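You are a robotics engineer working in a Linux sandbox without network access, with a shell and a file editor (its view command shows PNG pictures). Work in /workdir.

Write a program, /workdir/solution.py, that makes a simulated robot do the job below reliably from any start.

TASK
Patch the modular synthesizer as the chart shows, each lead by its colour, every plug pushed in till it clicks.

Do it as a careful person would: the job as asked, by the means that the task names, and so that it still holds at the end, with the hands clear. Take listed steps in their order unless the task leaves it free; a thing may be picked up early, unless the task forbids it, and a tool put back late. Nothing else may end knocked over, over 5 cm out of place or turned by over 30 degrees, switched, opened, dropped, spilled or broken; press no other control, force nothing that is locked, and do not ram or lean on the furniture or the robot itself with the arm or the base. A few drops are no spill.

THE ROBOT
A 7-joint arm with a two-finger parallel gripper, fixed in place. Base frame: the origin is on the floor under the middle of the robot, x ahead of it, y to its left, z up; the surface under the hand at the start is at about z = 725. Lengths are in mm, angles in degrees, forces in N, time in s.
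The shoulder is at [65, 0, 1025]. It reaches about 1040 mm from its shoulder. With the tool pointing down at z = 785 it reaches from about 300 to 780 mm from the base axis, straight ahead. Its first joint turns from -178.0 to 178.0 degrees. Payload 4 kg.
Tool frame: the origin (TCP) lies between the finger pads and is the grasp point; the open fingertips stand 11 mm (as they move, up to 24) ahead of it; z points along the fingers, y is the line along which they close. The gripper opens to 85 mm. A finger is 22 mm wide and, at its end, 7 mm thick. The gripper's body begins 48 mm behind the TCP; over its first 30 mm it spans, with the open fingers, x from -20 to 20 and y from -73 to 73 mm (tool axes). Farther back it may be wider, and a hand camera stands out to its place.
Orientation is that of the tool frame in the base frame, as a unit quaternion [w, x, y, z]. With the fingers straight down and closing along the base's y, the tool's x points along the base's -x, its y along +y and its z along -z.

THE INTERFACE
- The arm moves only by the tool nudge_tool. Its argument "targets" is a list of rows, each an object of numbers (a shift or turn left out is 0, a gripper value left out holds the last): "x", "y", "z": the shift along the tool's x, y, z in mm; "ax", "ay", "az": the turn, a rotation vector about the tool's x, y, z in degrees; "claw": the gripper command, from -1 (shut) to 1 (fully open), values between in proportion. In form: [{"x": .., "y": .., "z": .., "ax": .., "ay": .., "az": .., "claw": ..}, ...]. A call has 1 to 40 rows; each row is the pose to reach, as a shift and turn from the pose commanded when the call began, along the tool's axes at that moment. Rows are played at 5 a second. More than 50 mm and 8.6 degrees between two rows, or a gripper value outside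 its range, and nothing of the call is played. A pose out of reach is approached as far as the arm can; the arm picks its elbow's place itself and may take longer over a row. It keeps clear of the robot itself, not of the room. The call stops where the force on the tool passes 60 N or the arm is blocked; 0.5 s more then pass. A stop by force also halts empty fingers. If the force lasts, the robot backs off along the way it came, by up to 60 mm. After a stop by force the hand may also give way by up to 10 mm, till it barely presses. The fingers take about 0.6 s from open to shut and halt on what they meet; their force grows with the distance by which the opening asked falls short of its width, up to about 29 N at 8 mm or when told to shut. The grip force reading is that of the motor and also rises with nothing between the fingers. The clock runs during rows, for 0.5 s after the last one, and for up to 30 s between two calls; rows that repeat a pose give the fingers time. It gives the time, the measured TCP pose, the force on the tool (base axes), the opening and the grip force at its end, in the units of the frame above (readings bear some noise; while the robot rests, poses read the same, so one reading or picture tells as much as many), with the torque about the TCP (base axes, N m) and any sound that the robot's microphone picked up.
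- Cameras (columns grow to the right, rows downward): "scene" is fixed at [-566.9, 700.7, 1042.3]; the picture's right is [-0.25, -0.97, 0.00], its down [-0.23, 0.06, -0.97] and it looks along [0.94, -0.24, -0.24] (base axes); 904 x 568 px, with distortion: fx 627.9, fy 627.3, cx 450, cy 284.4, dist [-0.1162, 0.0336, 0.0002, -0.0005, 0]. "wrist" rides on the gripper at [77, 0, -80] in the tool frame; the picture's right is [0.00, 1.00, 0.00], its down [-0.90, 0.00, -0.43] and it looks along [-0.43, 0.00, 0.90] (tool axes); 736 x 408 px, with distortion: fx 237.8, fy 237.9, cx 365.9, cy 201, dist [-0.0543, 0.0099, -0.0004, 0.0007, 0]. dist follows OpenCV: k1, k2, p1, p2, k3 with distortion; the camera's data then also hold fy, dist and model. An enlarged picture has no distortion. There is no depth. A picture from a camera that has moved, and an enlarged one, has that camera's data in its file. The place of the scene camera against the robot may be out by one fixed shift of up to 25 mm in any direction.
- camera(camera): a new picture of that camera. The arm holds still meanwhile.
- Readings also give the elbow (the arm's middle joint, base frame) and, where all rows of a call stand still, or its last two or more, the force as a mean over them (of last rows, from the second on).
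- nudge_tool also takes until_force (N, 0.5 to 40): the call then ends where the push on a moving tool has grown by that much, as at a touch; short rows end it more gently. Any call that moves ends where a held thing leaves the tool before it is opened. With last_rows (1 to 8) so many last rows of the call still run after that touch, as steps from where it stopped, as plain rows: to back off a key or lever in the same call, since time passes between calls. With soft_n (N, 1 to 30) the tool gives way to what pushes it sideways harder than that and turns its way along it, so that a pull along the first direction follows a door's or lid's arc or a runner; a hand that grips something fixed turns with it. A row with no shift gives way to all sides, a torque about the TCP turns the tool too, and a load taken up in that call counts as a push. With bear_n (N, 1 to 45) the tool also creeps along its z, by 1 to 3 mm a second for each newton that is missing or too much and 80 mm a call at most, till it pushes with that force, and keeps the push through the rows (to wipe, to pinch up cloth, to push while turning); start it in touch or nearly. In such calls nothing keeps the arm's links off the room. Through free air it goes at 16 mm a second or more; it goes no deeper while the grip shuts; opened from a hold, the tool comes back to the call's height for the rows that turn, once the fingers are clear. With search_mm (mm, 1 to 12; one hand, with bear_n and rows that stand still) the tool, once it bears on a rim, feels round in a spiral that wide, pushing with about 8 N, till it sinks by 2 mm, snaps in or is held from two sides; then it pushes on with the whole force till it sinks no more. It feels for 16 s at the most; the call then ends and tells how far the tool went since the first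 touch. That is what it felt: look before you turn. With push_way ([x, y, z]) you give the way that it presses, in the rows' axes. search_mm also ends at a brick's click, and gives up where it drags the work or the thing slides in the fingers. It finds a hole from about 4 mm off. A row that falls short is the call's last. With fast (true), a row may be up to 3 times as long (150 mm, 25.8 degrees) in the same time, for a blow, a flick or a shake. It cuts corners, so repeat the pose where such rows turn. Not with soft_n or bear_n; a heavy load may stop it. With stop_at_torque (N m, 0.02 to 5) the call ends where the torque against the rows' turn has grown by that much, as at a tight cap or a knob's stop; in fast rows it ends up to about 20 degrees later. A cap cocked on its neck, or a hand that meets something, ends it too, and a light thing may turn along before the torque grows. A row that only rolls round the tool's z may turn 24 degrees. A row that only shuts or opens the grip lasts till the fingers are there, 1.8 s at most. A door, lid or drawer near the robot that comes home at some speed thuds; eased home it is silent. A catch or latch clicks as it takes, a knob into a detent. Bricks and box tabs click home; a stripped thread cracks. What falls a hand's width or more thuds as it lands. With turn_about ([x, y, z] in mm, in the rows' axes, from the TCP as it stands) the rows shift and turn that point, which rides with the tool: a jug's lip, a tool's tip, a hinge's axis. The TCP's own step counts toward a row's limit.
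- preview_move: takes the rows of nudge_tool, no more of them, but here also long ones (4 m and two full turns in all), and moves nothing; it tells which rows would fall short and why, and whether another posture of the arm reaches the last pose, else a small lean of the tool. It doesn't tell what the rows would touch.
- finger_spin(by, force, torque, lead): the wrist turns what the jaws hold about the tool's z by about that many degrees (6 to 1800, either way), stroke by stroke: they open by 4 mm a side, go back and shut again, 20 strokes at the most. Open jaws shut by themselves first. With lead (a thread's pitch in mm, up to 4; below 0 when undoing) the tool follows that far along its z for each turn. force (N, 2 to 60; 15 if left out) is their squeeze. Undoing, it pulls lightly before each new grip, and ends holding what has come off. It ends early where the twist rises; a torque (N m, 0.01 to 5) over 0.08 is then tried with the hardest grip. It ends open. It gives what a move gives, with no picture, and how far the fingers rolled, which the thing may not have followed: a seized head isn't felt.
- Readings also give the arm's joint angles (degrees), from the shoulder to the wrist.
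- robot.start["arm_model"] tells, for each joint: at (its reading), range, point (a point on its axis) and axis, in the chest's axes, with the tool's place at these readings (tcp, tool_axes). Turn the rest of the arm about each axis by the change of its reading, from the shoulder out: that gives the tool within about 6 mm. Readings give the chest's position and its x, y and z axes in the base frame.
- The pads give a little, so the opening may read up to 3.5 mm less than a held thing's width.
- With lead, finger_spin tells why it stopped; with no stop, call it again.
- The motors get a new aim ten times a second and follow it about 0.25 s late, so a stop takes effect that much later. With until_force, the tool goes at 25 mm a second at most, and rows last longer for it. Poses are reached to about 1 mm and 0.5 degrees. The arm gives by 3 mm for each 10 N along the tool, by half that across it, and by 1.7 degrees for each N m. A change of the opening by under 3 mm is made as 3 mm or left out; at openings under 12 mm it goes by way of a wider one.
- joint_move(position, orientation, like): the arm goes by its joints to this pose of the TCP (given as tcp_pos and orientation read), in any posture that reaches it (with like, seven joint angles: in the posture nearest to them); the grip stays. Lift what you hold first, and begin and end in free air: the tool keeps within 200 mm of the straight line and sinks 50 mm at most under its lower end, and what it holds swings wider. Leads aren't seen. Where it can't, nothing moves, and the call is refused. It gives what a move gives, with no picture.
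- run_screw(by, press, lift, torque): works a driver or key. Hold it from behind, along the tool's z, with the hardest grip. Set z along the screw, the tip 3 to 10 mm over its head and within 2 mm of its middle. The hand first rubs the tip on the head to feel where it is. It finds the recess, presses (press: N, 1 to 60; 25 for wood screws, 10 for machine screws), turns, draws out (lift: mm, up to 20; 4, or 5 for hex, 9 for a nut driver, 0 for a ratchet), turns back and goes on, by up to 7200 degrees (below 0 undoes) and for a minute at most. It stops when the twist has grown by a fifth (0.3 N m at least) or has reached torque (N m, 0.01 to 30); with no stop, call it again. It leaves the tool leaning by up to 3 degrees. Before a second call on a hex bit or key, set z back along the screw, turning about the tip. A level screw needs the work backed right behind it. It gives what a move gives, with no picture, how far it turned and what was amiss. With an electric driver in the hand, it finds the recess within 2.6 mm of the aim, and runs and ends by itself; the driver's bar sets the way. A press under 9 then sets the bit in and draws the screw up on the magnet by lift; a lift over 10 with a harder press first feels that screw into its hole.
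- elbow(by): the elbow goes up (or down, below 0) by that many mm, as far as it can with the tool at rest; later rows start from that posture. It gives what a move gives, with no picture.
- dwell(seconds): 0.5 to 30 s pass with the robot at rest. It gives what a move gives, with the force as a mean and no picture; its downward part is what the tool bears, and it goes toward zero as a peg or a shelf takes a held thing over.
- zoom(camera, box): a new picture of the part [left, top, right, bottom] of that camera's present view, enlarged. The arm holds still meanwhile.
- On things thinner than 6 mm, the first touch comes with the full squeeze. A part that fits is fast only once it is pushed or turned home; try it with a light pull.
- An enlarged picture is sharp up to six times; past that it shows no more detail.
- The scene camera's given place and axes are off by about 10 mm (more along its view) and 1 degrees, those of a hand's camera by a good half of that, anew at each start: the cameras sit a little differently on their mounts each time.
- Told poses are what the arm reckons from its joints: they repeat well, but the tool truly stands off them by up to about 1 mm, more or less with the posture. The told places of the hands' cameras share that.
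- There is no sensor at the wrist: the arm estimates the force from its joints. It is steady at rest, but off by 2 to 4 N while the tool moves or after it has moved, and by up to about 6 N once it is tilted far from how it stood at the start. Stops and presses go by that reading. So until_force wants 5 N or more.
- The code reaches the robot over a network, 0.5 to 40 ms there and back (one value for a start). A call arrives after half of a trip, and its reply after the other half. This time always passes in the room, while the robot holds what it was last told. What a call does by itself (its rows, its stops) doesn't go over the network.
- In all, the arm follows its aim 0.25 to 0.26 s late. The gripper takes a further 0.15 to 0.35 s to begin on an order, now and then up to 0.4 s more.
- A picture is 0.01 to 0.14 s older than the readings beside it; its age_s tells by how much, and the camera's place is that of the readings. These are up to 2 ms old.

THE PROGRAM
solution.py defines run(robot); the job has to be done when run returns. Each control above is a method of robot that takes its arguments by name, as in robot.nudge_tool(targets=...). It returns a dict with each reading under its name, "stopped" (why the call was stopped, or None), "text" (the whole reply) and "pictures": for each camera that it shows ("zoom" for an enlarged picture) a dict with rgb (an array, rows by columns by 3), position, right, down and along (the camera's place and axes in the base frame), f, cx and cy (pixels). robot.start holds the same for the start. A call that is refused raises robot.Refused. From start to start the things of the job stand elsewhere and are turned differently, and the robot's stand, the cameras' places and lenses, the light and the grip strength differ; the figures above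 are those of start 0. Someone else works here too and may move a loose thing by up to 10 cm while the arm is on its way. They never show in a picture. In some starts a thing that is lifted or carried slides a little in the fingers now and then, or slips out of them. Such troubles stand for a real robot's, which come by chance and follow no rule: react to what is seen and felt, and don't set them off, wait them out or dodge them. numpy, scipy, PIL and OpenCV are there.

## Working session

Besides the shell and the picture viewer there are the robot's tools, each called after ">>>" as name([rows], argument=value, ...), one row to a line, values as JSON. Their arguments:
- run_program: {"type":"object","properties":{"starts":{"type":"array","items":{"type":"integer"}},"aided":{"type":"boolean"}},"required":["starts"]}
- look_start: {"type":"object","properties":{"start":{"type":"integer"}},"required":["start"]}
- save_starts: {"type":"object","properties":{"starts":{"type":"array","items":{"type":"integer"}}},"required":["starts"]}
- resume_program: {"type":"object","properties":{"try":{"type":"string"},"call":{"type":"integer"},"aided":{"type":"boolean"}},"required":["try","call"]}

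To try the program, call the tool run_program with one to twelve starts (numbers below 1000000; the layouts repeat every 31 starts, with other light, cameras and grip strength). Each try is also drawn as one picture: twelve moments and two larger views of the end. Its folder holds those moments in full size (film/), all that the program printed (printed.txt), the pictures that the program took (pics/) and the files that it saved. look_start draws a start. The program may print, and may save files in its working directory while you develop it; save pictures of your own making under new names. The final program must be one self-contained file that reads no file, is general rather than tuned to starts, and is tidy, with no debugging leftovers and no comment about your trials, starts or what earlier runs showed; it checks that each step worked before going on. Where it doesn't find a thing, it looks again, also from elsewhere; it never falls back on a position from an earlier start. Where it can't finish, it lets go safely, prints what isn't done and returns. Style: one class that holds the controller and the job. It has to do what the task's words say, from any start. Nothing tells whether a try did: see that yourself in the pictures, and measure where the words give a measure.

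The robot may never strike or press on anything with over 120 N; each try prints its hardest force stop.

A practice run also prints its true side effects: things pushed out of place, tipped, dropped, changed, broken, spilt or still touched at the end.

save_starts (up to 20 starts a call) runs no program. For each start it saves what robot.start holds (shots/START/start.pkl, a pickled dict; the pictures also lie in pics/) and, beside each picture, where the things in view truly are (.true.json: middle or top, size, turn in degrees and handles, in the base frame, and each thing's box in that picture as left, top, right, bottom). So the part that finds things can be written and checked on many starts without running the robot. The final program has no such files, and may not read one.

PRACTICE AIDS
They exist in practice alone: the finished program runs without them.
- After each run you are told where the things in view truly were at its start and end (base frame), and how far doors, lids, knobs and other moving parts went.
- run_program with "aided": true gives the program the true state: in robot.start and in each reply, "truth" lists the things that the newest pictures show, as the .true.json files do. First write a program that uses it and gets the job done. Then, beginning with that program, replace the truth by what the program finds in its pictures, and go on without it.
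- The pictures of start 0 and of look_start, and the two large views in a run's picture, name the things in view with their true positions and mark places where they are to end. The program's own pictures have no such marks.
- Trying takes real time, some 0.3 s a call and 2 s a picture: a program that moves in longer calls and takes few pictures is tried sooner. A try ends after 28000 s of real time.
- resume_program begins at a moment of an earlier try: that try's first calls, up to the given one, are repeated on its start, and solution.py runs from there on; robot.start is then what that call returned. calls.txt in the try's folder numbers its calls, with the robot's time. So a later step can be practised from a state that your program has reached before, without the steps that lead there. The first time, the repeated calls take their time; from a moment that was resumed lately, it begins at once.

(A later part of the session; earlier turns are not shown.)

```bash
cd /workdir && sed -n 1,420p core.py
```

```text
"""Patches a modular synthesizer as its chart shows. Lengths are in mm, forces in N."""
import numpy as np
import cv2
from scipy.optimize import least_squares
from scipy.spatial.transform import Rotation

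UP = np.array([0., 0., 1.])

# The arm: its joints' axes when it stands upright, the elbow's swings that plans allow, and the top of the mast by it.
JOINT_AXES = np.array([(0, 0, 1), (0, 1, 0), (0, 0, -1), (0, 1, 0), (0, 0, -1), (0, 1, 0), (0, 0, -1)], float)
SWIVELS = np.radians(np.arange(-24, 25, 6.))
MAST_TOP = np.array([-35., 152., 1200.])

# The synthesizer. Its axes: u to the right, v to the back, and up (on the panel: out of the panel).
SLOPE = np.radians(20)
PANEL_OVER_TABLE = 56.
TABLE_HEIGHT = 725.
JACKS = {(c, r): np.array([50 * (c - 2.5), 40. * (1 - r), 0.])
         for c in range(6) for r in range(3) if (c, r) != (0, 2)}
KNOBS = np.array([[50 * (c - 2.5), 68., 6.] for c in range(6)])

# Where the panel is measured from: toward u and v for each unit up, the hand's side, and the distance.
SIGHTINGS = ((0, -.3, 1, 260), (.6, -.2, 1, 220), (0, -.7, 1, 220), (0, -.3, -1, 260), (-.6, -.2, -1, 220),
             (0, 0, -1, 300), (.3, -.6, -1, 240), (-.3, -.5, 1, 280))

# The chart draws the same jacks on a board that leans behind the synthesizer.
CHART_SPOTS = np.array([(55. * (c - 2.5), 72 + 43. * (2 - r), 0.) for c, r in JACKS])
CHART_SIZE = 212., 305.

# A plug, measured from the middle of its barrel toward its tip. Rims are (place, radius).
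TIP = 26.
SEATED, DETENT = 14., 7.5
BARREL = np.array([(12, 4.5), (10, 6), (-11, 6), (-12, 5.2)])
PIN = np.array([(TIP, 0.8), (TIP - 2, 1.75)])
SIDE, FRONT, REAR, METAL, POINT, INNER = range(6)
PART_WEIGHTS = np.array([0.7, 1., 1., 1., 1.4, 0.8])
FLANKS = ([(t, 6, SIDE) for t in (-9.5, -6, -2.5, 1, 3.5, 6, 8.5)] + [(t, 1.75, METAL) for t in (17, 19.5, 22)]
          + [(t, 4 + 0.12 * (t + 12), REAR) for t in (-15.5, -18, -20.5)])
CURVES = ((BARREL, (-50, -35, -20, -10, 10, 20, 35, 50), FRONT), (BARREL, (120, 138, -120, -138), REAR),
          (PIN, (-60, -30, 0, 30, 60), POINT))
STEPS = (-11.5, 5.7, (-45, -22, 0, 22, 45)), (-22, 2.8, (-30, 0, 30))
HUES = {'red': (3, 11), 'orange': (24, 10), 'yellow': (47, 13), 'green': (130, 32), 'blue': (219, 20),
        'purple': (268, 27)}

# What it costs to take a plug at these angles from behind: the steeper, the lower the hand leans over the panel.
STEEPNESS = {30: 0, 35: 4, 40: 14, 45: 28}
# Angles of grasps that only serve to lay a plug down anew; below 0 the hand camera is on the cable's side.
FROM_ABOVE = 45, 60, 75, 90, 105, 120, -60, -75, -105
# Openings of the fingers.
OPEN, CAGE, HOLDING = 22., 12.8, 12.
# A cable's length, how far a plug is carried from its plugged twin, and how high no plugged cable hangs on the hand.
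CABLE, TETHER, CLEAR_HEIGHT = 400., 300., 265.
# The robot's time after which no new attempt is begun.
TIME_LIMIT = 4500.


def unit(v):
    v = np.asarray(v, float)
    return v / np.maximum(np.linalg.norm(v, axis=-1, keepdims=True), 1e-9)


def norm(v):
    return np.linalg.norm(v, axis=-1)


def between(a, b):
    return np.degrees(np.arccos(np.clip(np.sum(unit(a) * unit(b), -1), -1, 1)))


def turn(vector):
    return Rotation.from_rotvec(vector).as_matrix()


def rotvec(matrix):
    return Rotation.from_matrix(matrix).as_rotvec()


def about_z(angle):
    c, s, o = np.cos(angle), np.sin(angle), np.zeros_like(angle)
    return np.stack([c, -s, o, s, c, o, o, o, o + 1], -1).reshape(np.shape(angle) + (3, 3))


def about_y(angle):
    c, s, o = np.cos(angle), np.sin(angle), np.zeros_like(angle)
    return np.stack([c, o, s, o, o + 1, o, -s, o, c], -1).reshape(np.shape(angle) + (3, 3))


def frame(z, x):
    """Axes with this z, and x as near as can be to the given one."""
    z, x = np.broadcast_arrays(unit(z), x)
    x = unit(x - z * np.sum(x * z, -1, keepdims=True))
    return np.stack([x, np.cross(z, x), z], -1)


def level_axes(yaw):
    back = np.array([np.cos(yaw), np.sin(yaw), 0.])
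    return np.column_stack([np.cross(back, UP), back, UP])


def panel_axes(yaw):
    return level_axes(yaw) @ turn([SLOPE, 0, 0])


def project(view, points):
    v = (points - view['eye']) @ view['axes']
    depth = np.maximum(v[..., 2], 1)
    x, y = v[..., 0] / depth, v[..., 1] / depth
    if 'dist' in view:
        k1, k2, p1, p2, k3 = view['dist']
        r = np.minimum(x * x + y * y, 6)
        s = 1 + r * (k1 + r * (k2 + r * k3))
        x, y = (x * s + 2 * p1 * x * y + p2 * (r + 2 * x * x),
                y * s + p1 * (r + 2 * y * y) + 2 * p2 * x * y)
    return np.stack([view['cx'] + view['f'] * x, view['cy'] + view.get('fy', view['f']) * y], -1)


def rays(view, pixels):
    """The lines of sight through pixels, each as long as a unit of depth."""
    matrix = np.array([[view['f'], 0, view['cx']], [0, view.get('fy', view['f']), view['cy']], [0, 0, 1.]])
    flat = cv2.undistortPoints(np.array(pixels, float).reshape(-1, 1, 2), matrix,
                               np.array(view.get('dist', np.zeros(5)), float))[:, 0]
    return np.column_stack([flat, np.ones(len(flat))]) @ view['axes'].T


def sample(image, view, points, outside=0.):
    uv = project(view, points).astype(np.float32)
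    shape = uv.shape[:-1]
    count = int(np.prod(shape))
    width = min(count, 1024)
    flat = np.resize(uv.reshape(-1, 2), (-(-count // width), width, 2))
    values = cv2.remap(image, flat, None, cv2.INTER_LINEAR, borderValue=(outside,) * 4)
    return values.reshape((-1,) + image.shape[2:])[:count].reshape(shape + image.shape[2:])


def sheet(origin, a, b, along_a, along_b):
    return origin + along_a[None, :, None] * a + along_b[:, None, None] * b


def disc(size):
    return cv2.getStructuringElement(cv2.MORPH_ELLIPSE, (size, size))


def summit(values, k):
    """Where the values, which are highest at index k, have their top."""
    a, b, c = values[k - 1:k + 2]
    return k + np.clip(0.5 * (a - c) / (a - 2 * b + c - 1e-9), -1, 1)


def fingertip(opening):
    """How far the fingertips stand ahead of the TCP."""
    return 24 - 57 * (1 - np.sqrt(1 - ((opening / 2 - 6.2) / 57) ** 2))


def hand_boxes(opening):
    """The hand as boxes in the tool's axes: [box, low or high corner, axis]."""
    h, t = opening / 2, fingertip(opening)
    paired = [((-11, h, t - 38), (11, h + 7, t)), ((-8, h + 7, t - 45), (8, h + 14, t - 16))]
    return np.array(paired + [((a[0], -b[1], a[2]), (b[0], -a[1], b[2])) for a, b in paired] + [
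        ((-20, -h - 33, t - 65), (20, h + 33, t - 42)), ((-20, -h - 48, t - 80), (20, h + 48, t - 65)),
        ((-20, -70, -100), (20, 70, t - 80)), ((-36, -40, -160), (36, 40, -92)), ((-36, -36, -335), (36, 36, -160)),
        ((20, -15, -110), (94, 15, -79)), ((-53, -18, -115), (-29, 18, -80)), ((32, -48, -157), (75, 48, -135))], float)


def hand_points(opening):
    """Points along the edges of the hand's boxes."""
    points = []
    for low, high in hand_boxes(opening):
        step = 12 + 0.2 * max(-high[2], 0)
        ticks = [np.linspace(a, b, 1 + int(np.ceil((b - a) / step))) for a, b in zip(low, high)]
        grid = np.stack(np.meshgrid(*ticks), -1).reshape(-1, 3)
        points.append(grid[(np.isclose(grid, low) | np.isclose(grid, high)).sum(1) >= 2])
    return np.vstack(points)


def box_distance(offsets):
    """Distance from a convex solid, given the distances from its faces along the last axis."""
    return norm(np.maximum(offsets, 0)) + np.minimum(offsets.max(-1), 0)


class Patcher:
    def __init__(self, robot):
        self.robot = robot
        self.reading = robot.start
        self.aim = self.pose()
        self.opening = robot.start['opening']
        model = robot.start['arm_model']
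        points = np.array(model['point']) @ np.array(robot.start['chest axes']) + robot.start['chest position']
        self.joint_range = np.array(model['range'])
        self.shoulder = np.r_[points[0, :2], points[1, 2]]
        self.links = norm(np.diff([points[1], points[3], points[5], self.aim[0]], axis=0))
        self.flange = np.eye(3)
        self.flange = self.tool_axes(np.array(model['at'])).T @ self.aim[1]
        self.mount_error = np.zeros(6)
        wrist = self.make_view(robot.start['pictures']['wrist'])
        self.lens = {k: wrist[k] for k in ('f', 'fy', 'cx', 'cy', 'dist') if k in wrist}
        self.size = np.array(wrist['rgb'].shape[1::-1], float)
        p, r = self.aim
        self.told_mount = r.T @ (wrist['eye'] - p), r.T @ wrist['axes']
        self.origin = self.yaw = self.face = None
        self.chart = np.array([0., 150., 0., np.radians(63)])
        self.patch = {}
        self.plugged = {}
        self.unclicked, self.pushed_again = set(), []
        self.loose = {}
        self.overview = self.tether = None
        self.tried, self.misses = [], 0
        self.trail, self.snags, self.slack = [], 0, TETHER
        self.clicked = self.popped = self.shaken = self.among_cables = False

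    def note(self, *words):  #dev
        pass  #dev

    def show(self, name, view, plugs=(), marks=(), dots=()):  #dev
        pass  #dev

    # ---- The arm

    def ask(self, control, **arguments):
        """Calls a control of the robot, and notes a plug's click or its popping out."""
        reply = getattr(self.robot, control)(**arguments)
        heard = str(reply.get('heard'))
        if heard != 'None': self.note('HEARD', heard)
        self.clicked |= 'snap' in heard or 'click' in heard
        self.popped |= 'pop' in heard
        return reply

    def command(self, control, **arguments):
        """Calls a control that moves the robot, and keeps its readings."""
        self.reading = self.ask(control, **arguments)
        if self.reading['stopped']:
            self.aim = self.pose()

    def pose(self):
        w, x, y, z = self.reading['orientation']
        return np.array(self.reading['tcp_pos'], float), Rotation.from_quat([x, y, z, w]).as_matrix()

    def joints(self):
        return np.array(self.reading['joint angles'], float)

    def force(self):
        return np.array(self.reading['wrist_force'], float)

    def tool_axes(self, q):
        q = np.radians(q)
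        return (about_z(q[..., 0]) @ about_y(q[..., 1]) @ about_z(-q[..., 2]) @ about_y(q[..., 3])
                @ about_z(-q[..., 4]) @ about_y(q[..., 5]) @ about_z(-q[..., 6]) @ self.flange)

    def skeleton(self, q):
        """A point on each joint's axis and then the TCP; the joints' axes; and the tool's axes."""
        points, axes, r = [self.shoulder], [], np.eye(3)
        for angle, axis, length in zip(np.radians(q), JOINT_AXES, np.insert(self.links, (0, 0, 1, 2), 0)):
            axes.append(r @ axis)
            r = r @ cv2.Rodrigues(angle * axis)[0]
            points.append(points[-1] + length * r[:, 2])
        return np.array(points), np.array(axes), r @ self.flange

    def arm_room(self, elbow, wrist, tcp):
        """How clear the forearm and the hand are of the wall, the mast and the arm's own foot."""
        def from_post(point, top):
            return np.hypot(norm((point - top)[..., :2]), np.maximum(point[..., 2] - top[2], 0))

        rooms = [self.wall_distance(elbow) - 80, self.wall_distance(wrist) - 57,
                 from_post((wrist + 2 * tcp) / 3, self.shoulder) - 130]
        rooms += [from_post(point, MAST_TOP) - 85 for point in ((elbow + 2 * wrist) / 3, wrist, (wrist + tcp) / 2, tcp)]
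        return np.min(np.broadcast_arrays(*rooms), 0)

    def droop(self, points):
        """How far the elbow of a skeleton stands under the highest place it could swing to."""
        line, out = unit(points[5] - points[0]), points[3] - points[0]
        out = out - line * (out @ line)
        return norm(out) * norm(line[:2]) - out[2]

    def postures(self, p, r):
        """For each pose, the joint angles of the postures that reach it, and how cramped each of them is."""
        a, b, c = self.links
        reach = (p - c * r[..., 2] - self.shoulder)[:, None]
        span, line = norm(reach), unit(reach)
        bend = np.arccos(np.clip((span ** 2 - a * a - b * b) / (2 * a * b), -1, 1))
        lift = np.arctan2(b * np.sin(bend), a + b * np.cos(bend))[..., None]
        high = unit(UP - line * line[..., 2:])
        out = np.cos(SWIVELS)[:, None] * high + np.sin(SWIVELS)[:, None] * np.cross(line, high)
        upper, hinge = np.cos(lift) * line + np.sin(lift) * out, np.cross(out, line)
        q1, q2 = np.arctan2(upper[..., 1], upper[..., 0]), np.arccos(np.clip(upper[..., 2], -1, 1))
        behind = np.cos(q1 - np.arctan2(line[..., 1], line[..., 0])) < -0.3
        q1, q2 = np.where(behind, q1 - np.pi * np.sign(q1), q1), np.where(behind, -q2, q2)
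        axes = about_z(q1) @ about_y(q2)
        q3 = np.arctan2(np.sum(hinge * axes[..., 0], -1), np.sum(hinge * axes[..., 1], -1))
        q4 = bend + 0 * q3
        rest = np.swapaxes(axes @ about_z(-q3) @ about_y(q4), -1, -2) @ (r @ self.flange.T)[:, None]
        q = np.degrees(np.concatenate([np.stack([
            q1, q2, q3, q4, -np.arctan2(side * rest[..., 1, 2], side * rest[..., 0, 2]),
            side * np.arccos(np.clip(rest[..., 2, 2], -1, 1)),
            -np.arctan2(side * rest[..., 2, 1], -side * rest[..., 2, 0])], -1) for side in (1, -1)], 1))
        room = (self.joint_room(q) * [1, 2, 1, 3, .6, 2, .7]).min(-1)
        clear = self.arm_room(self.shoulder + a * upper, self.shoulder + reach, p[:, None])
        room = np.minimum(room, np.tile(clear, 2) / 2)
        return q, np.where(room < 3, np.inf, np.maximum(30 - room, 0) + 0.05 * np.abs(q[..., [4, 6]]).sum(-1)
                           + 0.5 * np.abs(np.degrees(np.tile(SWIVELS, 2))))

    def posture(self, p, r, near):
        """For each pose, the best posture to go to from the joint angles near, and its cost."""
        q, cost = self.postures(p, r)
        cost = cost + 0.08 * norm((q - near) * [1, 1, 1, 1, 1, 1, 0.7])
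        best = cost.argmin(1)
        return q[np.arange(len(q)), best], cost.min(1)

    @staticmethod
    def rows(start, poses, step=40., swing=8.):
        """Poses along straight lines from start through the given ones."""
        out = []
        p0, r0 = start
        for p, r in poses:
            w = rotvec(r0.T @ r)
            n = int(np.ceil(max(1, norm(p - p0) / step, np.degrees(norm(w)) / swing) - 1e-6))
            out += [(p0 + (p - p0) * i / n, r0 @ turn(w * i / n)) for i in range(1, n + 1)]
            p0, r0 = p, r
        return out

    def joint_room(self, q):
        return np.minimum(q - self.joint_range[:, 0], self.joint_range[:, 1] - q)

    def step_toward(self, q, pose):
        """The shortest step of the joints toward a pose, the step that swings the elbow up, and the way still to go."""
        points, axes, tool = self.skeleton(q)
        jacobian = np.vstack([np.cross(axes, points[7] - points[:7]).T, 300 * axes.T])
        error = np.r_[pose[0] - points[7], 300 * rotvec(pose[1] @ tool.T)]
        step = np.degrees(jacobian.T @ np.linalg.solve(jacobian @ jacobian.T + 25 * np.eye(6), error))
        free = np.linalg.svd(jacobian)[2][-1]
        swing = 7 * free * np.sign(free[1] * np.cross(axes[1], points[3] - points[0])[2])
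        return step * min(1, 17 / (np.abs(step).max() + 1e-9)), swing, norm(error)

    def raised(self, q, sag):
        """The joint angles with the elbow swung up, if it hangs by more than sag, and how far it rises.

        It goes only as far as keeps the joints well off their limits.
        """
        points, _, tool = self.skeleton(q)
        higher, least = q, np.minimum(self.joint_room(q) - 2, [30, 10, 30, 3, 30, 12, 35])
        for _ in range(30 * (self.droop(points) > sag)):
            onward = higher + sum(self.step_toward(higher, (points[7], tool))[:2])
            if self.droop(self.skeleton(higher)[0]) < 8 or np.any(self.joint_room(onward) < least):
                break
            higher = onward
        rise = self.skeleton(higher)[0][3, 2] - points[3, 2]
        return (higher, rise) if rise > 15 else (q, 0)

    def rehearse(self, q, rows, raising=True):
        """Plays rows on a model of the arm, which takes the shortest steps of its joints.

        Gives the last joint angles and the number of rows before the elbow wants raising; None if the arm can't follow.
        """
        pauses, lowest = [0], min(-25, q[1] - 1)
        least, margins = min(self.arm_room(*self.skeleton(q)[0][3::2]) - 5, 0), np.minimum(self.joint_room(q) - 1, 2)
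        for k, pose in enumerate(rows):
            if raising and (k == 0 or pauses[-1] + 4 <= k < len(rows) - 2):
                q, rise = self.raised(q, 50 if k else 35)
                pauses += [k] * bool(k and rise)
            for _ in range(5):
                step, _, error = self.step_toward(q, pose)
                if error < 3:
                    break
                q = q + step
            if (error > 8 or q[1] < lowest or np.any(self.joint_room(q) < margins)
                    or self.arm_room(*self.skeleton(q)[0][3::2]) < least):
                return None
        return q, (pauses + [len(rows)])[1]

    def can_follow(self, q, start, path, raising=True):
        """The joint angles at the end of a path, or None if there is no path or the arm can't follow it."""
        rehearsal = path and self.rehearse(q, self.rows(start, path), raising)
        return rehearsal[0] if rehearsal else None

    def relative(self, poses):
        """The poses as rows for the robot. Their turns run on steadily, also past half a turn."""
        (p0, r0), rows, swing = self.aim, [], np.zeros(3)
        for p, r in poses:
            w = rotvec(r0.T @ r)
            swing = min(w, w - 2 * np.pi * unit(w), key=lambda v: norm(v - swing))
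            rows.append(dict(zip(('x', 'y', 'z', 'ax', 'ay', 'az'), map(float, np.r_[r0.T @ (p - p0), np.degrees(swing)]))))
        return rows

    def in_reach(self, poses):
        try:
            text = self.ask('preview_move', targets=self.relative(poses[::-1 - len(poses) // 40][::-1]))['text']
        except self.robot.Refused as refusal:
            self.note('preview refused', refusal)
            return False
        if 'fall short' in text: self.note('   preview', len(poses), text[:200])
        return 'fall short' not in text

    def move(self, *poses, step=40., swing=8., settle=0, **options):
        """Goes through the poses; tells whether the arm got to the last without being stopped."""
        path = self.rows(self.aim, poses, step, swing) + [poses[-1]] * settle
        for i in range(0, len(path), 21):
            part = path[i:i + 21]
            targets, self.aim = self.relative(part), part[-1]
            self.command('nudge_tool', targets=targets, **options)
            if self.reading['stopped'] or self.off(self.aim) > 30:
                self.note('   move ended', str(self.reading['stopped'])[:90], self.off(self.aim), self.force(), self.joints())
                self.aim = self.pose()
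                return False
        return True

    def glide(self, *poses, step=40.):
        """Goes through the poses: among plugged cables slowly, and not past a place where the hand is held back twice."""
        if not (self.among_cables and self.plugged):
            through = self.move(*poses, step=step, settle=1)
            self.shaken |= not through
            return through
        rows, k, stops = [self.aim] + self.rows(self.aim, poses, 10, 7.5), 0, []
        while not self.move(*rows[k + 1:], settle=1, until_force=8):
            stop = self.pose()
            snagged = len(stops) > 4 or any(self.off(before) < 18 for before in stops)
            stops.append(stop)
            k = max(k + int(np.argmin([self.off(row) for row in rows[k:]])) - 2, 0)
            self.note('HELD BACK', snagged, self.table_place(stop[0]), k, len(rows), self.reading['opening'], str(self.reading['stopped'])[:60])
            self.move(rows[k], step=10, settle=1, until_force=14)
            if snagged:
                self.show('snag', self.picture())
                self.show('scene', None)
```

```bash
cd /workdir && sed -n 420,800p core.py
```

```text
                self.show('scene', None)
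                self.trail += rows[:k + 1]
                self.snags, self.shaken = self.snags + 1, True
                if self.tether is not None and norm(stop[0] - self.tether) > norm(rows[k][0] - self.tether) + 5:
                    self.slack = min(self.slack, norm(rows[k][0] - self.tether))
                return False
        self.trail += rows
        return True

    def retrace(self):
        """Goes back the way that the hand came among the cables."""
        back, self.snags = self.trail[::-1], 0
        if back and (self.travel(back) or self.glide(back[-1])):
            self.trail = []

    def travel(self, path, step=40., swing=8.):
        """Follows a path, each leg checked beforehand, and raises the elbow between the legs.

        The legs are the shorter the nearer the elbow is to the wall, as the arm may swing it otherwise than its model.
        """
        rows = self.rows(self.aim, path, step, swing)
        while rows:
            self.raise_elbow()
            rehearsal = self.snags < 3 and (self.rehearse(self.joints(), rows) or self.rehearse(self.joints(), rows, False))
            if not rehearsal:
                self.note('   rehearsal failed', len(rows), self.snags, self.joints())
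                return False
            count = min(rehearsal[1], max(2, int(self.wall_distance(np.array(self.reading['elbow'])) / 35) - 1))
            leg, rows = rows[:count], rows[count:]
            if not (self.in_reach(leg) and self.glide(*leg)):
                return False
        self.aim = self.pose()
        return True

    def shift(self, by):
        return self.glide((self.aim[0] + by, self.aim[1]), step=18)

    def off(self, pose):
        p, r = self.pose()
        return norm(p - pose[0]) + 150 * norm(rotvec(r.T @ pose[1]))

    def fingers(self, opening):
        self.opening = max(opening, HOLDING)
        self.command('nudge_tool', targets=[{'claw': float(np.clip(opening / 42.5 - 1, -1, 1))}])
        return self.reading['opening']

    def raise_elbow(self):
        """Swings the elbow back up, if it has drifted to one side."""
        rise = self.raised(self.joints(), 35)[1]
        if rise:
            before, t, model = self.joints(), self.reading['t'], self.raised(self.joints(), 35)[0]  #dev
            try:
                self.command('elbow', by=float(rise))
            except self.robot.Refused:
                pass
            self.note('elbow', rise, before, model, self.joints(), self.reading['t'] - t, self.off(self.aim))

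    def jump(self, p, r, q):
        """Goes to a pose by the joints, which also unwinds the arm."""
        x, y, z, w = Rotation.from_matrix(r).as_quat()
        try:
            self.command('joint_move', position=[float(v) for v in p], like=[float(v) for v in q],
                         orientation=[float(v) for v in (w, x, y, z)])
        except self.robot.Refused as refusal:
            self.note('jump refused', refusal)
            return False
        arrived = self.off((p, r)) < 15
        self.aim = (p, r) if arrived else self.pose()
        return arrived

    # ---- What stands in the hand's way

    def on_panel(self, local):
        return self.origin + np.asarray(local, float) @ panel_axes(self.yaw).T

    def on_table(self, local):
        return self.origin - UP * PANEL_OVER_TABLE + np.asarray(local, float) @ level_axes(self.yaw).T

    def table_place(self, points):
        return (points - self.origin + UP * PANEL_OVER_TABLE) @ level_axes(self.yaw)

    def normal(self):
        return panel_axes(self.yaw)[:, 2]

    def support(self, points):
        """Distance from the table and the synthesizer's case."""
        u, v, w = np.moveaxis(self.table_place(points), -1, 0)
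        over = (points - self.origin) @ self.normal()
        case = box_distance(np.stack([np.abs(u) - 162, np.maximum(-59 - v, v - 100), over], -1))
        cheeks = box_distance(np.stack([np.abs(np.abs(u) - 155) - 7, np.maximum(-65 - v, v - 100), over - 4], -1))
        return np.minimum.reduce([w, case, cheeks])

    def chart_frame(self, chart):
        """The middle of the chart's foot and its axes, for its shift along u and v, its turn and its slope."""
        return self.on_table([chart[0], chart[1], 0]), level_axes(self.yaw + chart[2]) @ turn([chart[3], 0, 0])

    def chart_distance(self, points):
        foot, axes = self.chart_frame(self.chart)
        across, along, ahead = np.moveaxis((points - foot) @ axes, -1, 0)
        return box_distance(np.stack([np.abs(across) - CHART_SIZE[0], along - CHART_SIZE[1], ahead - 3], -1))

    def wall_distance(self, points):
        """Distance from where the wall at the bench's right end may be."""
        u, v, _ = np.moveaxis(self.table_place(points), -1, 0)
        return 548 - u - 0.12 * np.abs(v)

    def clearance(self, points):
        """Distance from all that is hard: the supports, the knobs, the chart, and the ends of the bench."""
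        u, v, w = np.moveaxis(self.table_place(points), -1, 0)
        across, along, over = np.moveaxis((points - self.origin) @ panel_axes(self.yaw), -1, 0)
        column = np.clip(np.round(across / 50 + 2.5), 0, 5) * 50 - 125
        knobs = box_distance(np.stack([np.hypot(across - column, along - KNOBS[0, 1]) - 10, over - 15], -1))
        return np.minimum.reduce([self.support(points), knobs, self.chart_distance(points), self.wall_distance(points),
                                  np.maximum(u + 430, w - 70)])

    def room(self, p, r, opening):
        """For each pose, how clear of hard things the hand is; parts far from the fingertips want a margin."""
        points = hand_points(opening)
        margin = np.clip(0.05 * (norm(points - [0, 0, 24]) - 30), 0, 12)
        room = (self.clearance(p[:, None] + points @ np.swapaxes(r, 1, 2)) - margin).min(1)
        if self.plugged:
            plugs = self.on_panel([JACKS[j] + [0, 0, h] for j in self.plugged for h in (10, 20, 28)])
            room = np.minimum(room, self.gaps(p, r, opening, plugs).min(1) - 7)
        return room

    @staticmethod
    def gaps(p, r, opening, points):
        """Distances of points from the hand: [pose, point]."""
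        local = ((points - p[:, None]) @ r).astype(np.float32)
        gaps = np.full(local.shape[:2], np.inf, np.float32)
        for low, high in hand_boxes(opening).astype(np.float32):
            gaps = np.minimum(gaps, box_distance(np.maximum(low - local, local - high)))
        return gaps

    def brushing(self, p, r, opening):
        """For each pose, a cost for pushing into the cables that rise from the plugs on the panel."""
        if not self.plugged:
            return np.zeros(len(p))
        heights = np.array([42., 56, 70, 85, 100])
        points = self.on_panel([JACKS[j] + [0, 0, h] for j in self.plugged for h in heights])
        weights = np.tile((42 / heights) ** 2, len(self.plugged))
        return np.clip(8 - self.gaps(p, r, opening, points), 0, 25) @ weights

    def over_cables(self, p, r, opening):
        """For each pose, how far the hand reaches down into the space where the plugged cables arch."""
        if not self.plugged:
            return np.zeros(len(p))
        u, v, w = np.moveaxis(self.table_place(p[:, None] + hand_points(opening) @ np.swapaxes(r, 1, 2)), -1, 0)
        depth = np.minimum.reduce([210 - np.abs(u), v + 150, 150 - v, 170 - w])
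        return np.maximum(depth, 0).max(1)

    # ---- Ways through the air

    def route(self, start, near, goal, posture, opening):
        """Poses that lead up from start, across and down to goal, turning as the joints would; None if none do."""
        (p0, r0), (p1, r1) = start, goal
        count = int(np.clip(max(np.abs(posture - near).max() / 22, norm(p1 - p0) / 70), 1, 8)) + 1
        t = np.linspace(0, 1, count + 1)
        r = self.tool_axes(near + t[:, None] * (posture - near))
        r = r @ turn((1 - t[:, None]) * rotvec(r[0].T @ r0) + t[:, None] * rotvec(r[-1].T @ r1))
        least = min(self.room(np.array([p0, p1]), np.array([r0, r1]), opening).min() - 1, 20)
        low, high = sorted((p0[2], p1[2]))
        levels = [low] + list(np.arange(low + 60, high - 20, 60)) + [high + rise for rise in (0, 50, 100, 160, 230)]
        inward = np.sin(np.pi * t)[:, None] * unit((self.shoulder - (p0 + p1) / 2) * [1, 1, 0])
        best, lowest = None, np.inf
        for detour, level in ((detour, level) for detour in (0, 90, -90) for level in levels):
            if detour and best:
                break
            p = p0 + t[:, None] * (p1 - p0) + detour * inward
            p[:, 2] = np.maximum(p[:, 2], level)
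            all_p, all_r = np.vstack([p, (p0 + p[0]) / 2, (p1 + p[-1]) / 2]), np.concatenate([r, [r0, r1]])
            if np.isinf(self.postures(p[1:], r[1:])[1].min(1)).any() or self.room(all_p, all_r, opening).min() < least:
                continue
            cost = self.over_cables(p, r, opening).mean() * norm(p1 - p0) / 100 + 0.05 * level
            if self.tether is not None:
                cost += 3 * max(norm(p - self.tether).max() - self.slack, 0)
            if cost < lowest:
                best, lowest = list(zip(p, r)) + [goal], cost
        return best and [pose for pose, before in zip(best, [start] + best)
                         if norm(pose[0] - before[0]) + norm(rotvec(before[1].T @ pose[1])) > 1e-3] or None

    def go_to_best(self, p, r, cost, tries=10):
        """Goes to the cheapest of these poses that the arm can get to."""
        self.withdraw()
        for unwound in (False, True):
            self.raise_elbow()
            q, travel = self.posture(p, r, self.joints())
            total = cost + travel + np.where(self.room(p, r, self.opening) > 15, 0, np.inf)
            for _ in range(tries):
                k = total.argmin()
                if np.isinf(total[k]):
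                    break
                if self.off((p[k], r[k])) < 6:
                    return True
                path = self.route(self.aim, self.joints(), (p[k], r[k]), q[k], self.opening)
                if path and self.travel(path):
                    self.note('went', q[k], self.joints(), self.reading['t'])
                    return True
                total = total + 40 * (norm(q - q[k]) < 45)
                total[k] = np.inf
            if unwound or not self.unwind():
                break
        return False

    def ways_out(self):
        """Lists of paths up to over the cables: backward, to each of four sides, and backward after a roll either way."""
        p, r = self.aim
        top = max(self.on_table([0, 0, CLEAR_HEIGHT])[2], p[2] + 10)
        x, y, inward = unit(np.array([r[:, 0], r[:, 1], self.shoulder - p]) * [1, 1, 0])
        backward = 0.2 * UP - r[:, 2], UP - r[:, 2], UP, UP + inward, UP + 3 * inward

        def path(way, roll=0.):
            way, rolled = unit(way + UP * max(0.2 - way[2], 0)), r @ about_z(np.radians(roll))
            bend = p + way * min(220, (top - p[2]) / way[2])
            return [(p, rolled)] * bool(roll) + [(bend, rolled)] + [(np.r_[bend[:2], top], rolled)] * int(top > bend[2] + 1)

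        return ([[path(way) for way in backward]] + [[path(side + 0.55 * UP)] for side in (y, -y, -x, x)]
                + [[path(way, roll) for way in backward] for roll in (80, -80)])

    def withdraw(self):
        """Opens the fingers and draws the hand up from among the cables; if one of them holds it, by another way."""
        if not self.among_cables:
            return
        if abs(self.reading['opening'] - OPEN) > 3:
            self.fingers(OPEN)
        self.shift(30 * unit(0.3 * UP - self.aim[1][:, 2]))
        for paths in self.ways_out():
            for path in paths:
                self.trail, self.snags = [], 0
                p, r = (np.array(part) for part in zip(self.aim, *self.rows(self.aim, path)))
                room = self.room(p, r, OPEN)
                if room.min() > min(room[0] - 1, 5) and self.travel(path):
                    self.among_cables = False
                    return
                snagged = self.snags
                self.retrace()
                if snagged:
                    break
        self.note('NO WAY OUT')
        self.among_cables, self.shaken, self.snags = False, True, 0
        p, r = self.aim
        self.move((p + UP * max(CLEAR_HEIGHT - self.table_place(p)[2], 0), r), step=10, until_force=25)

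    def unwind(self):
        """Brings the empty hand high up and the arm into an easy posture."""
        self.note('UNWIND', self.joints())
        self.shift(UP * np.clip(330 - self.table_place(self.aim[0])[2], 0, 250))
        heading = unit((self.origin - self.shoulder) * [1, 1, 0])
        for side in (1, -1):
            p = self.shoulder * [1, 1, 0] + 430 * heading + UP * (self.on_table([0, 0, 400])[2])
            r = frame(-UP, side * np.cross(UP, heading))
            q, cost = self.postures(p[None], r[None])
            if self.jump(p, r, q[0, (cost[0] + np.abs(q[0, :, 4])).argmin()]):
                return True
        return False

    # ---- The cameras

    def make_view(self, picture, on_hand=True):
        view = {k: picture[k] for k in ('rgb', 'f', 'fy', 'cx', 'cy', 'dist') if k in picture}
        u, _, vt = np.linalg.svd(np.column_stack([picture['right'], picture['down'], picture['along']]))
        view.update(told=(np.array(picture['position'], float), u @ vt), pose=self.pose(), opening=self.opening)
        return self.corrected(view, self.mount_error * on_hand)

    @staticmethod
    def corrected(view, error):
        eye, axes = view['told']
        return dict(view, eye=eye + axes @ error[:3], axes=axes @ turn(error[3:]))

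    def camera_at(self, p, r):
        told = p + r @ self.told_mount[0], r @ self.told_mount[1]
        return self.corrected(dict(self.lens, told=told), self.mount_error)

    def picture(self):
        return self.make_view(self.ask('camera', camera='wrist')['pictures']['wrist'])

    def close_up(self, point, half_width):
        camera = self.camera_at(*self.pose())
        depth = max((point - camera['eye']) @ camera['axes'][:, 2], 30)
        half = self.size / 2 * np.clip(camera['f'] * half_width / depth / (self.size[0] / 2), 1 / 6, 0.9)
        middle = np.clip(project(camera, point), half, self.size - half)
        box = [int(round(v)) for v in np.r_[middle - half, middle + half]]
        return self.make_view(self.ask('zoom', camera='wrist', box=box)['pictures']['zoom'])

    def look_at(self, target, distance, liking=None, tilts=(0, 18, 34), above=14.):
        """Brings the hand camera to where it sees target, clear of the fingers.

        liking gives a cost for the directions from the target to the camera and for the tool's axes.
        """
        tilt, around, roll = np.radians([(t, a, s) for t in tilts for a in range(0, 360, 45 if t else 360)
                                         for s in range(0, 360, 30)]).T
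        towards = np.column_stack([np.sin(tilt) * np.cos(around), np.sin(tilt) * np.sin(around), np.cos(tilt)])
        towards = towards @ level_axes(self.yaw).T
        sight = frame(-towards, np.column_stack([np.cos(roll), np.sin(roll), 0 * roll]) @ level_axes(self.yaw).T)
        r = sight @ turn([-np.radians(above), 0, 0]) @ self.told_mount[1].T
        p = target + distance * towards - r @ self.told_mount[0]
        blocked = self.clearance(target + towards[:, None] * np.linspace(25, 200, 8)[:, None]).min(1) < 5
        cost = (0.2 * np.degrees(tilt) + 100 * blocked + 0.5 * self.over_cables(p, r, self.opening)
                + (liking(towards, r) if liking else 0))
        return self.go_to_best(p, r, cost)

    # ---- Finding the synthesizer

    def search_panel(self, view, heights):
        """The score, middle and heading with which the pattern of jacks and knobs best fits a picture."""
        grey = view['rgb'].astype(np.float32).mean(2)
        ground = cv2.morphologyEx(grey, cv2.MORPH_CLOSE, disc(17))
        dark = np.minimum(cv2.GaussianBlur((ground - grey) / (ground + 10), (0, 0), 1.3), 0.35)
        dull = (1 - cv2.GaussianBlur(grey, (0, 0), 1.3) / (ground + 1)
                + np.clip(0.5 - ground / np.percentile(grey, 98), 0, 1)).astype(np.float32)
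        marks = np.vstack([list(JACKS.values()), KNOBS])
        blank = np.array([(50 * (c - 2), v, 0) for c in range(5) for v in (-40, 0, 40, 68)]
                         + [(-125, -40, 0)] * 3 + [(u, v, 0) for u in (-143, 143) for v in (0, 40)], float)
        points = np.vstack([marks, blank])
        kinds = [(round(z, 1), i < len(marks)) for i, z in enumerate((points @ panel_axes(0).T)[:, 2])]
        cell, rim = 3., 60
        xs, ys = np.arange(-300, 1000, cell), np.arange(-950, 950, cell)
        best = (-1,)
        for height in heights:
            planes = {}
            for z, marked in set(kinds):
                grid = sheet(UP * (height + z), np.eye(3)[0], np.eye(3)[1], xs, ys)
                planes[z, marked] = (sample(dark, view, grid) / len(marks) if marked
                                     else -sample(dull, view, grid, 0.1) / len(blank))
            for yaw in np.radians(np.arange(-90, 91, 2.)):
                shifts = np.round((points @ panel_axes(yaw).T)[:, :2] / cell).astype(int)
                score = np.zeros((len(ys) - 2 * rim, len(xs) - 2 * rim), np.float32)
                for (i, j), kind in zip(shifts, kinds):
                    score += planes[kind][rim + j:len(ys) - rim + j, rim + i:len(xs) - rim + i]
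                j, i = np.unravel_index(score.argmax(), score.shape)
                if score[j, i] > best[0]:
                    best = score[j, i], np.array([xs[i + rim], ys[j + rim], height]), yaw
        return best

    def find_rings(self, view, reach, jacks=JACKS, least=0.6):
        """Where the printed rings round the jacks lie in the picture: {jack: (column, row)}."""
        cell = 0.25
        ticks = np.arange(-8, 8.01, cell)
        radius = np.hypot(*np.meshgrid(ticks, ticks))
        pattern = cv2.GaussianBlur(((radius < 4.3) | (radius > 6.5)).astype(np.float32), (0, 0), 1.2)
        mask = ((radius > 4.7) & (radius < 7.9)).astype(np.float32)
        grey = np.log(view['rgb'].astype(np.float32).mean(2) + 12)
        ticks = np.arange(-8 - reach, 8.01 + reach, cell)
        u, v, _ = panel_axes(self.yaw).T
        found = {}
        for jack in jacks:
            middle = self.on_panel(JACKS[jack])
            patch = sample(grey, view, sheet(middle, u, v, ticks, ticks), -1)
            if np.mean(patch < 0) > 0.3:
                continue
            match = np.nan_to_num(cv2.matchTemplate(patch, pattern, cv2.TM_CCOEFF_NORMED, mask=mask), posinf=0)
            j, i = np.unravel_index(match.argmax(), match.shape)
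            if match[j, i] < least or not (0 < i < len(match) - 1 and 0 < j < len(match) - 1):
                continue
            du, dv = np.array([summit(match[j], i), summit(match[:, i], j)]) * cell - reach
            found[jack] = du * u + dv * v
        typical = np.median(list(found.values()), 0) if found else 0
        return {jack: project(view, self.on_panel(JACKS[jack]) + offset)
                for jack, offset in found.items() if norm(offset - typical) < 9}

    def fit_panel(self, sightings):
        """Fits the panel's place and the hand camera's mount to the rings seen from several poses."""
        def residuals(x):
            out = [(x[2:3] - TABLE_HEIGHT - PANEL_OVER_TABLE) / 2, x[4:7] / [6, 6, 12], x[7:10] / 0.012]
            for k, (view, rings) in enumerate(sightings):
                slack = x[10 + 6 * k:16 + 6 * k]
                points = x[:3] + np.array([JACKS[j] for j in rings]) @ panel_axes(x[3]).T
                seen = project(self.corrected(view, x[4:10] + slack), points)
                out += [(seen - np.array(list(rings.values()))).ravel() / 0.3, slack[:3] / 0.5, slack[3:] / 0.002]
            return np.concatenate(out)

        x = np.r_[self.origin, self.yaw, self.mount_error, np.zeros(6 * len(sightings))]
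        scale = np.r_[1, 1, 1, 0.005, [1, 1, 1, 0.005, 0.005, 0.005] * (len(sightings) + 1)]
        x = least_squares(residuals, x, x_scale=scale).x
        fit = least_squares(residuals, x, x_scale=scale, loss='soft_l1', f_scale=2)
        self.origin, self.yaw, self.mount_error = fit.x[:3], fit.x[3], fit.x[4:10]
        self.note('panel', len(sightings[-1][1]), np.median(np.abs(fit.fun)), self.origin, np.degrees(self.yaw), self.mount_error[:3], self.joints())
        return np.median(np.abs(fit.fun))

    def calibrate(self):
        """Measures the panel's place and the hand camera's mount: from several sides, with the hand turned both ways."""
```

```bash
cd /workdir && grep -n "    def \|# ----" core.py | sed -n '45,200p' | awk '{printf "%s %s; ", $1, $3}' | sed 's/(self[^;]*;/;/g'
```

```text
546: gaps(p,; 554: brushing; 563: over_cables; 571: ----; 573: route; 601: go_to_best; 624: ways_out; 631: path(way,; 639: withdraw; 663: unwind; 676: ----; 678: make_view; 685: corrected(view,; 689: camera_at; 693: picture; 696: close_up; 704: look_at; 721: ----; 723: search_panel; 754: find_rings; 780: fit_panel; 782: residuals(x):; 799: calibrate; 821: find_synthesizer; 836: relief; 844: flat_panel; 850: view_panel; 855: learn_face; 860: match_face; 875: follow_panel; 887: ----; 889: chart_spots; 912: drawn(chart):; 926: chart_leads; 946: read_chart; 964: ----; 967: balanced(rgb):; 978: tint; 1005: outline(middles,; 1030: edge_match; 1043: colour_match; 1055: plug_match; 1064: trace_plug; 1102: unrest; 1107: fit_plug; 1112: place(x):; 1127: search_plug; 1142: refit_plug; 1154: hand_mask; 1164: thick_places; 1195: laid_flat; 1204: examine; 1220: in_a_jack; 1225: survey; 1234: plugs_in_sight; 1247: cross_sights; 1255: confirm; 1270: look_again; 1290: has_moved; 1306: trace_cable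; 1332: find_plugs; 1344: clutter; 1349: covered; 1358: ----; 1361: in_hand(angle):; 1372: holding(held,; 1377: grasps; 1406: seatings; 1433: way_to_jack; 1437: jack_cost; 1441: direct_plans; 1455: indirect_plans; 1461: tried_before; 1466: goes_on; 1474: resting_places; 1509: as_laid; 1515: regrips; 1522: way_to_table; 1540: ----; 1542: holds; 1546: go_over; 1559: nearest_grasp; 1561: swing(grasp):; 1568: descend; 1577: skim; 1587: straddle; 1600: pinches_cable; 1612: raise_grip; 1618: seek_behind; 1628: follow; 1633: lift; 1654: take; 1670: view_cable; 1674: unlike_before(towards,; 1686: pinches; 1704: pinch; 1716: take_by_cable; 1731: haul; 1745: swings; 1764: lay_down; 1785: regrip; 1804: fit_held; 1812: merit(fit):; 1836: look_at_held; 1846: ----; 1848: fit_for_jack; 1853: tip_place; 1858: lined_up; 1863: hole_in; 1868: onto_panel; 1871: enter; 1915: push; 1934: press_home; 1955: go_over_jack; 1970: insert; 1992: ----; 1994: pick_up; 2012: plug_in; 2030: seat_match; 2041: inspect; 2068: push_again; 2082: missing; 2085: turn_of; 2090: patch_all; 2112: run; 2126: report; 
```

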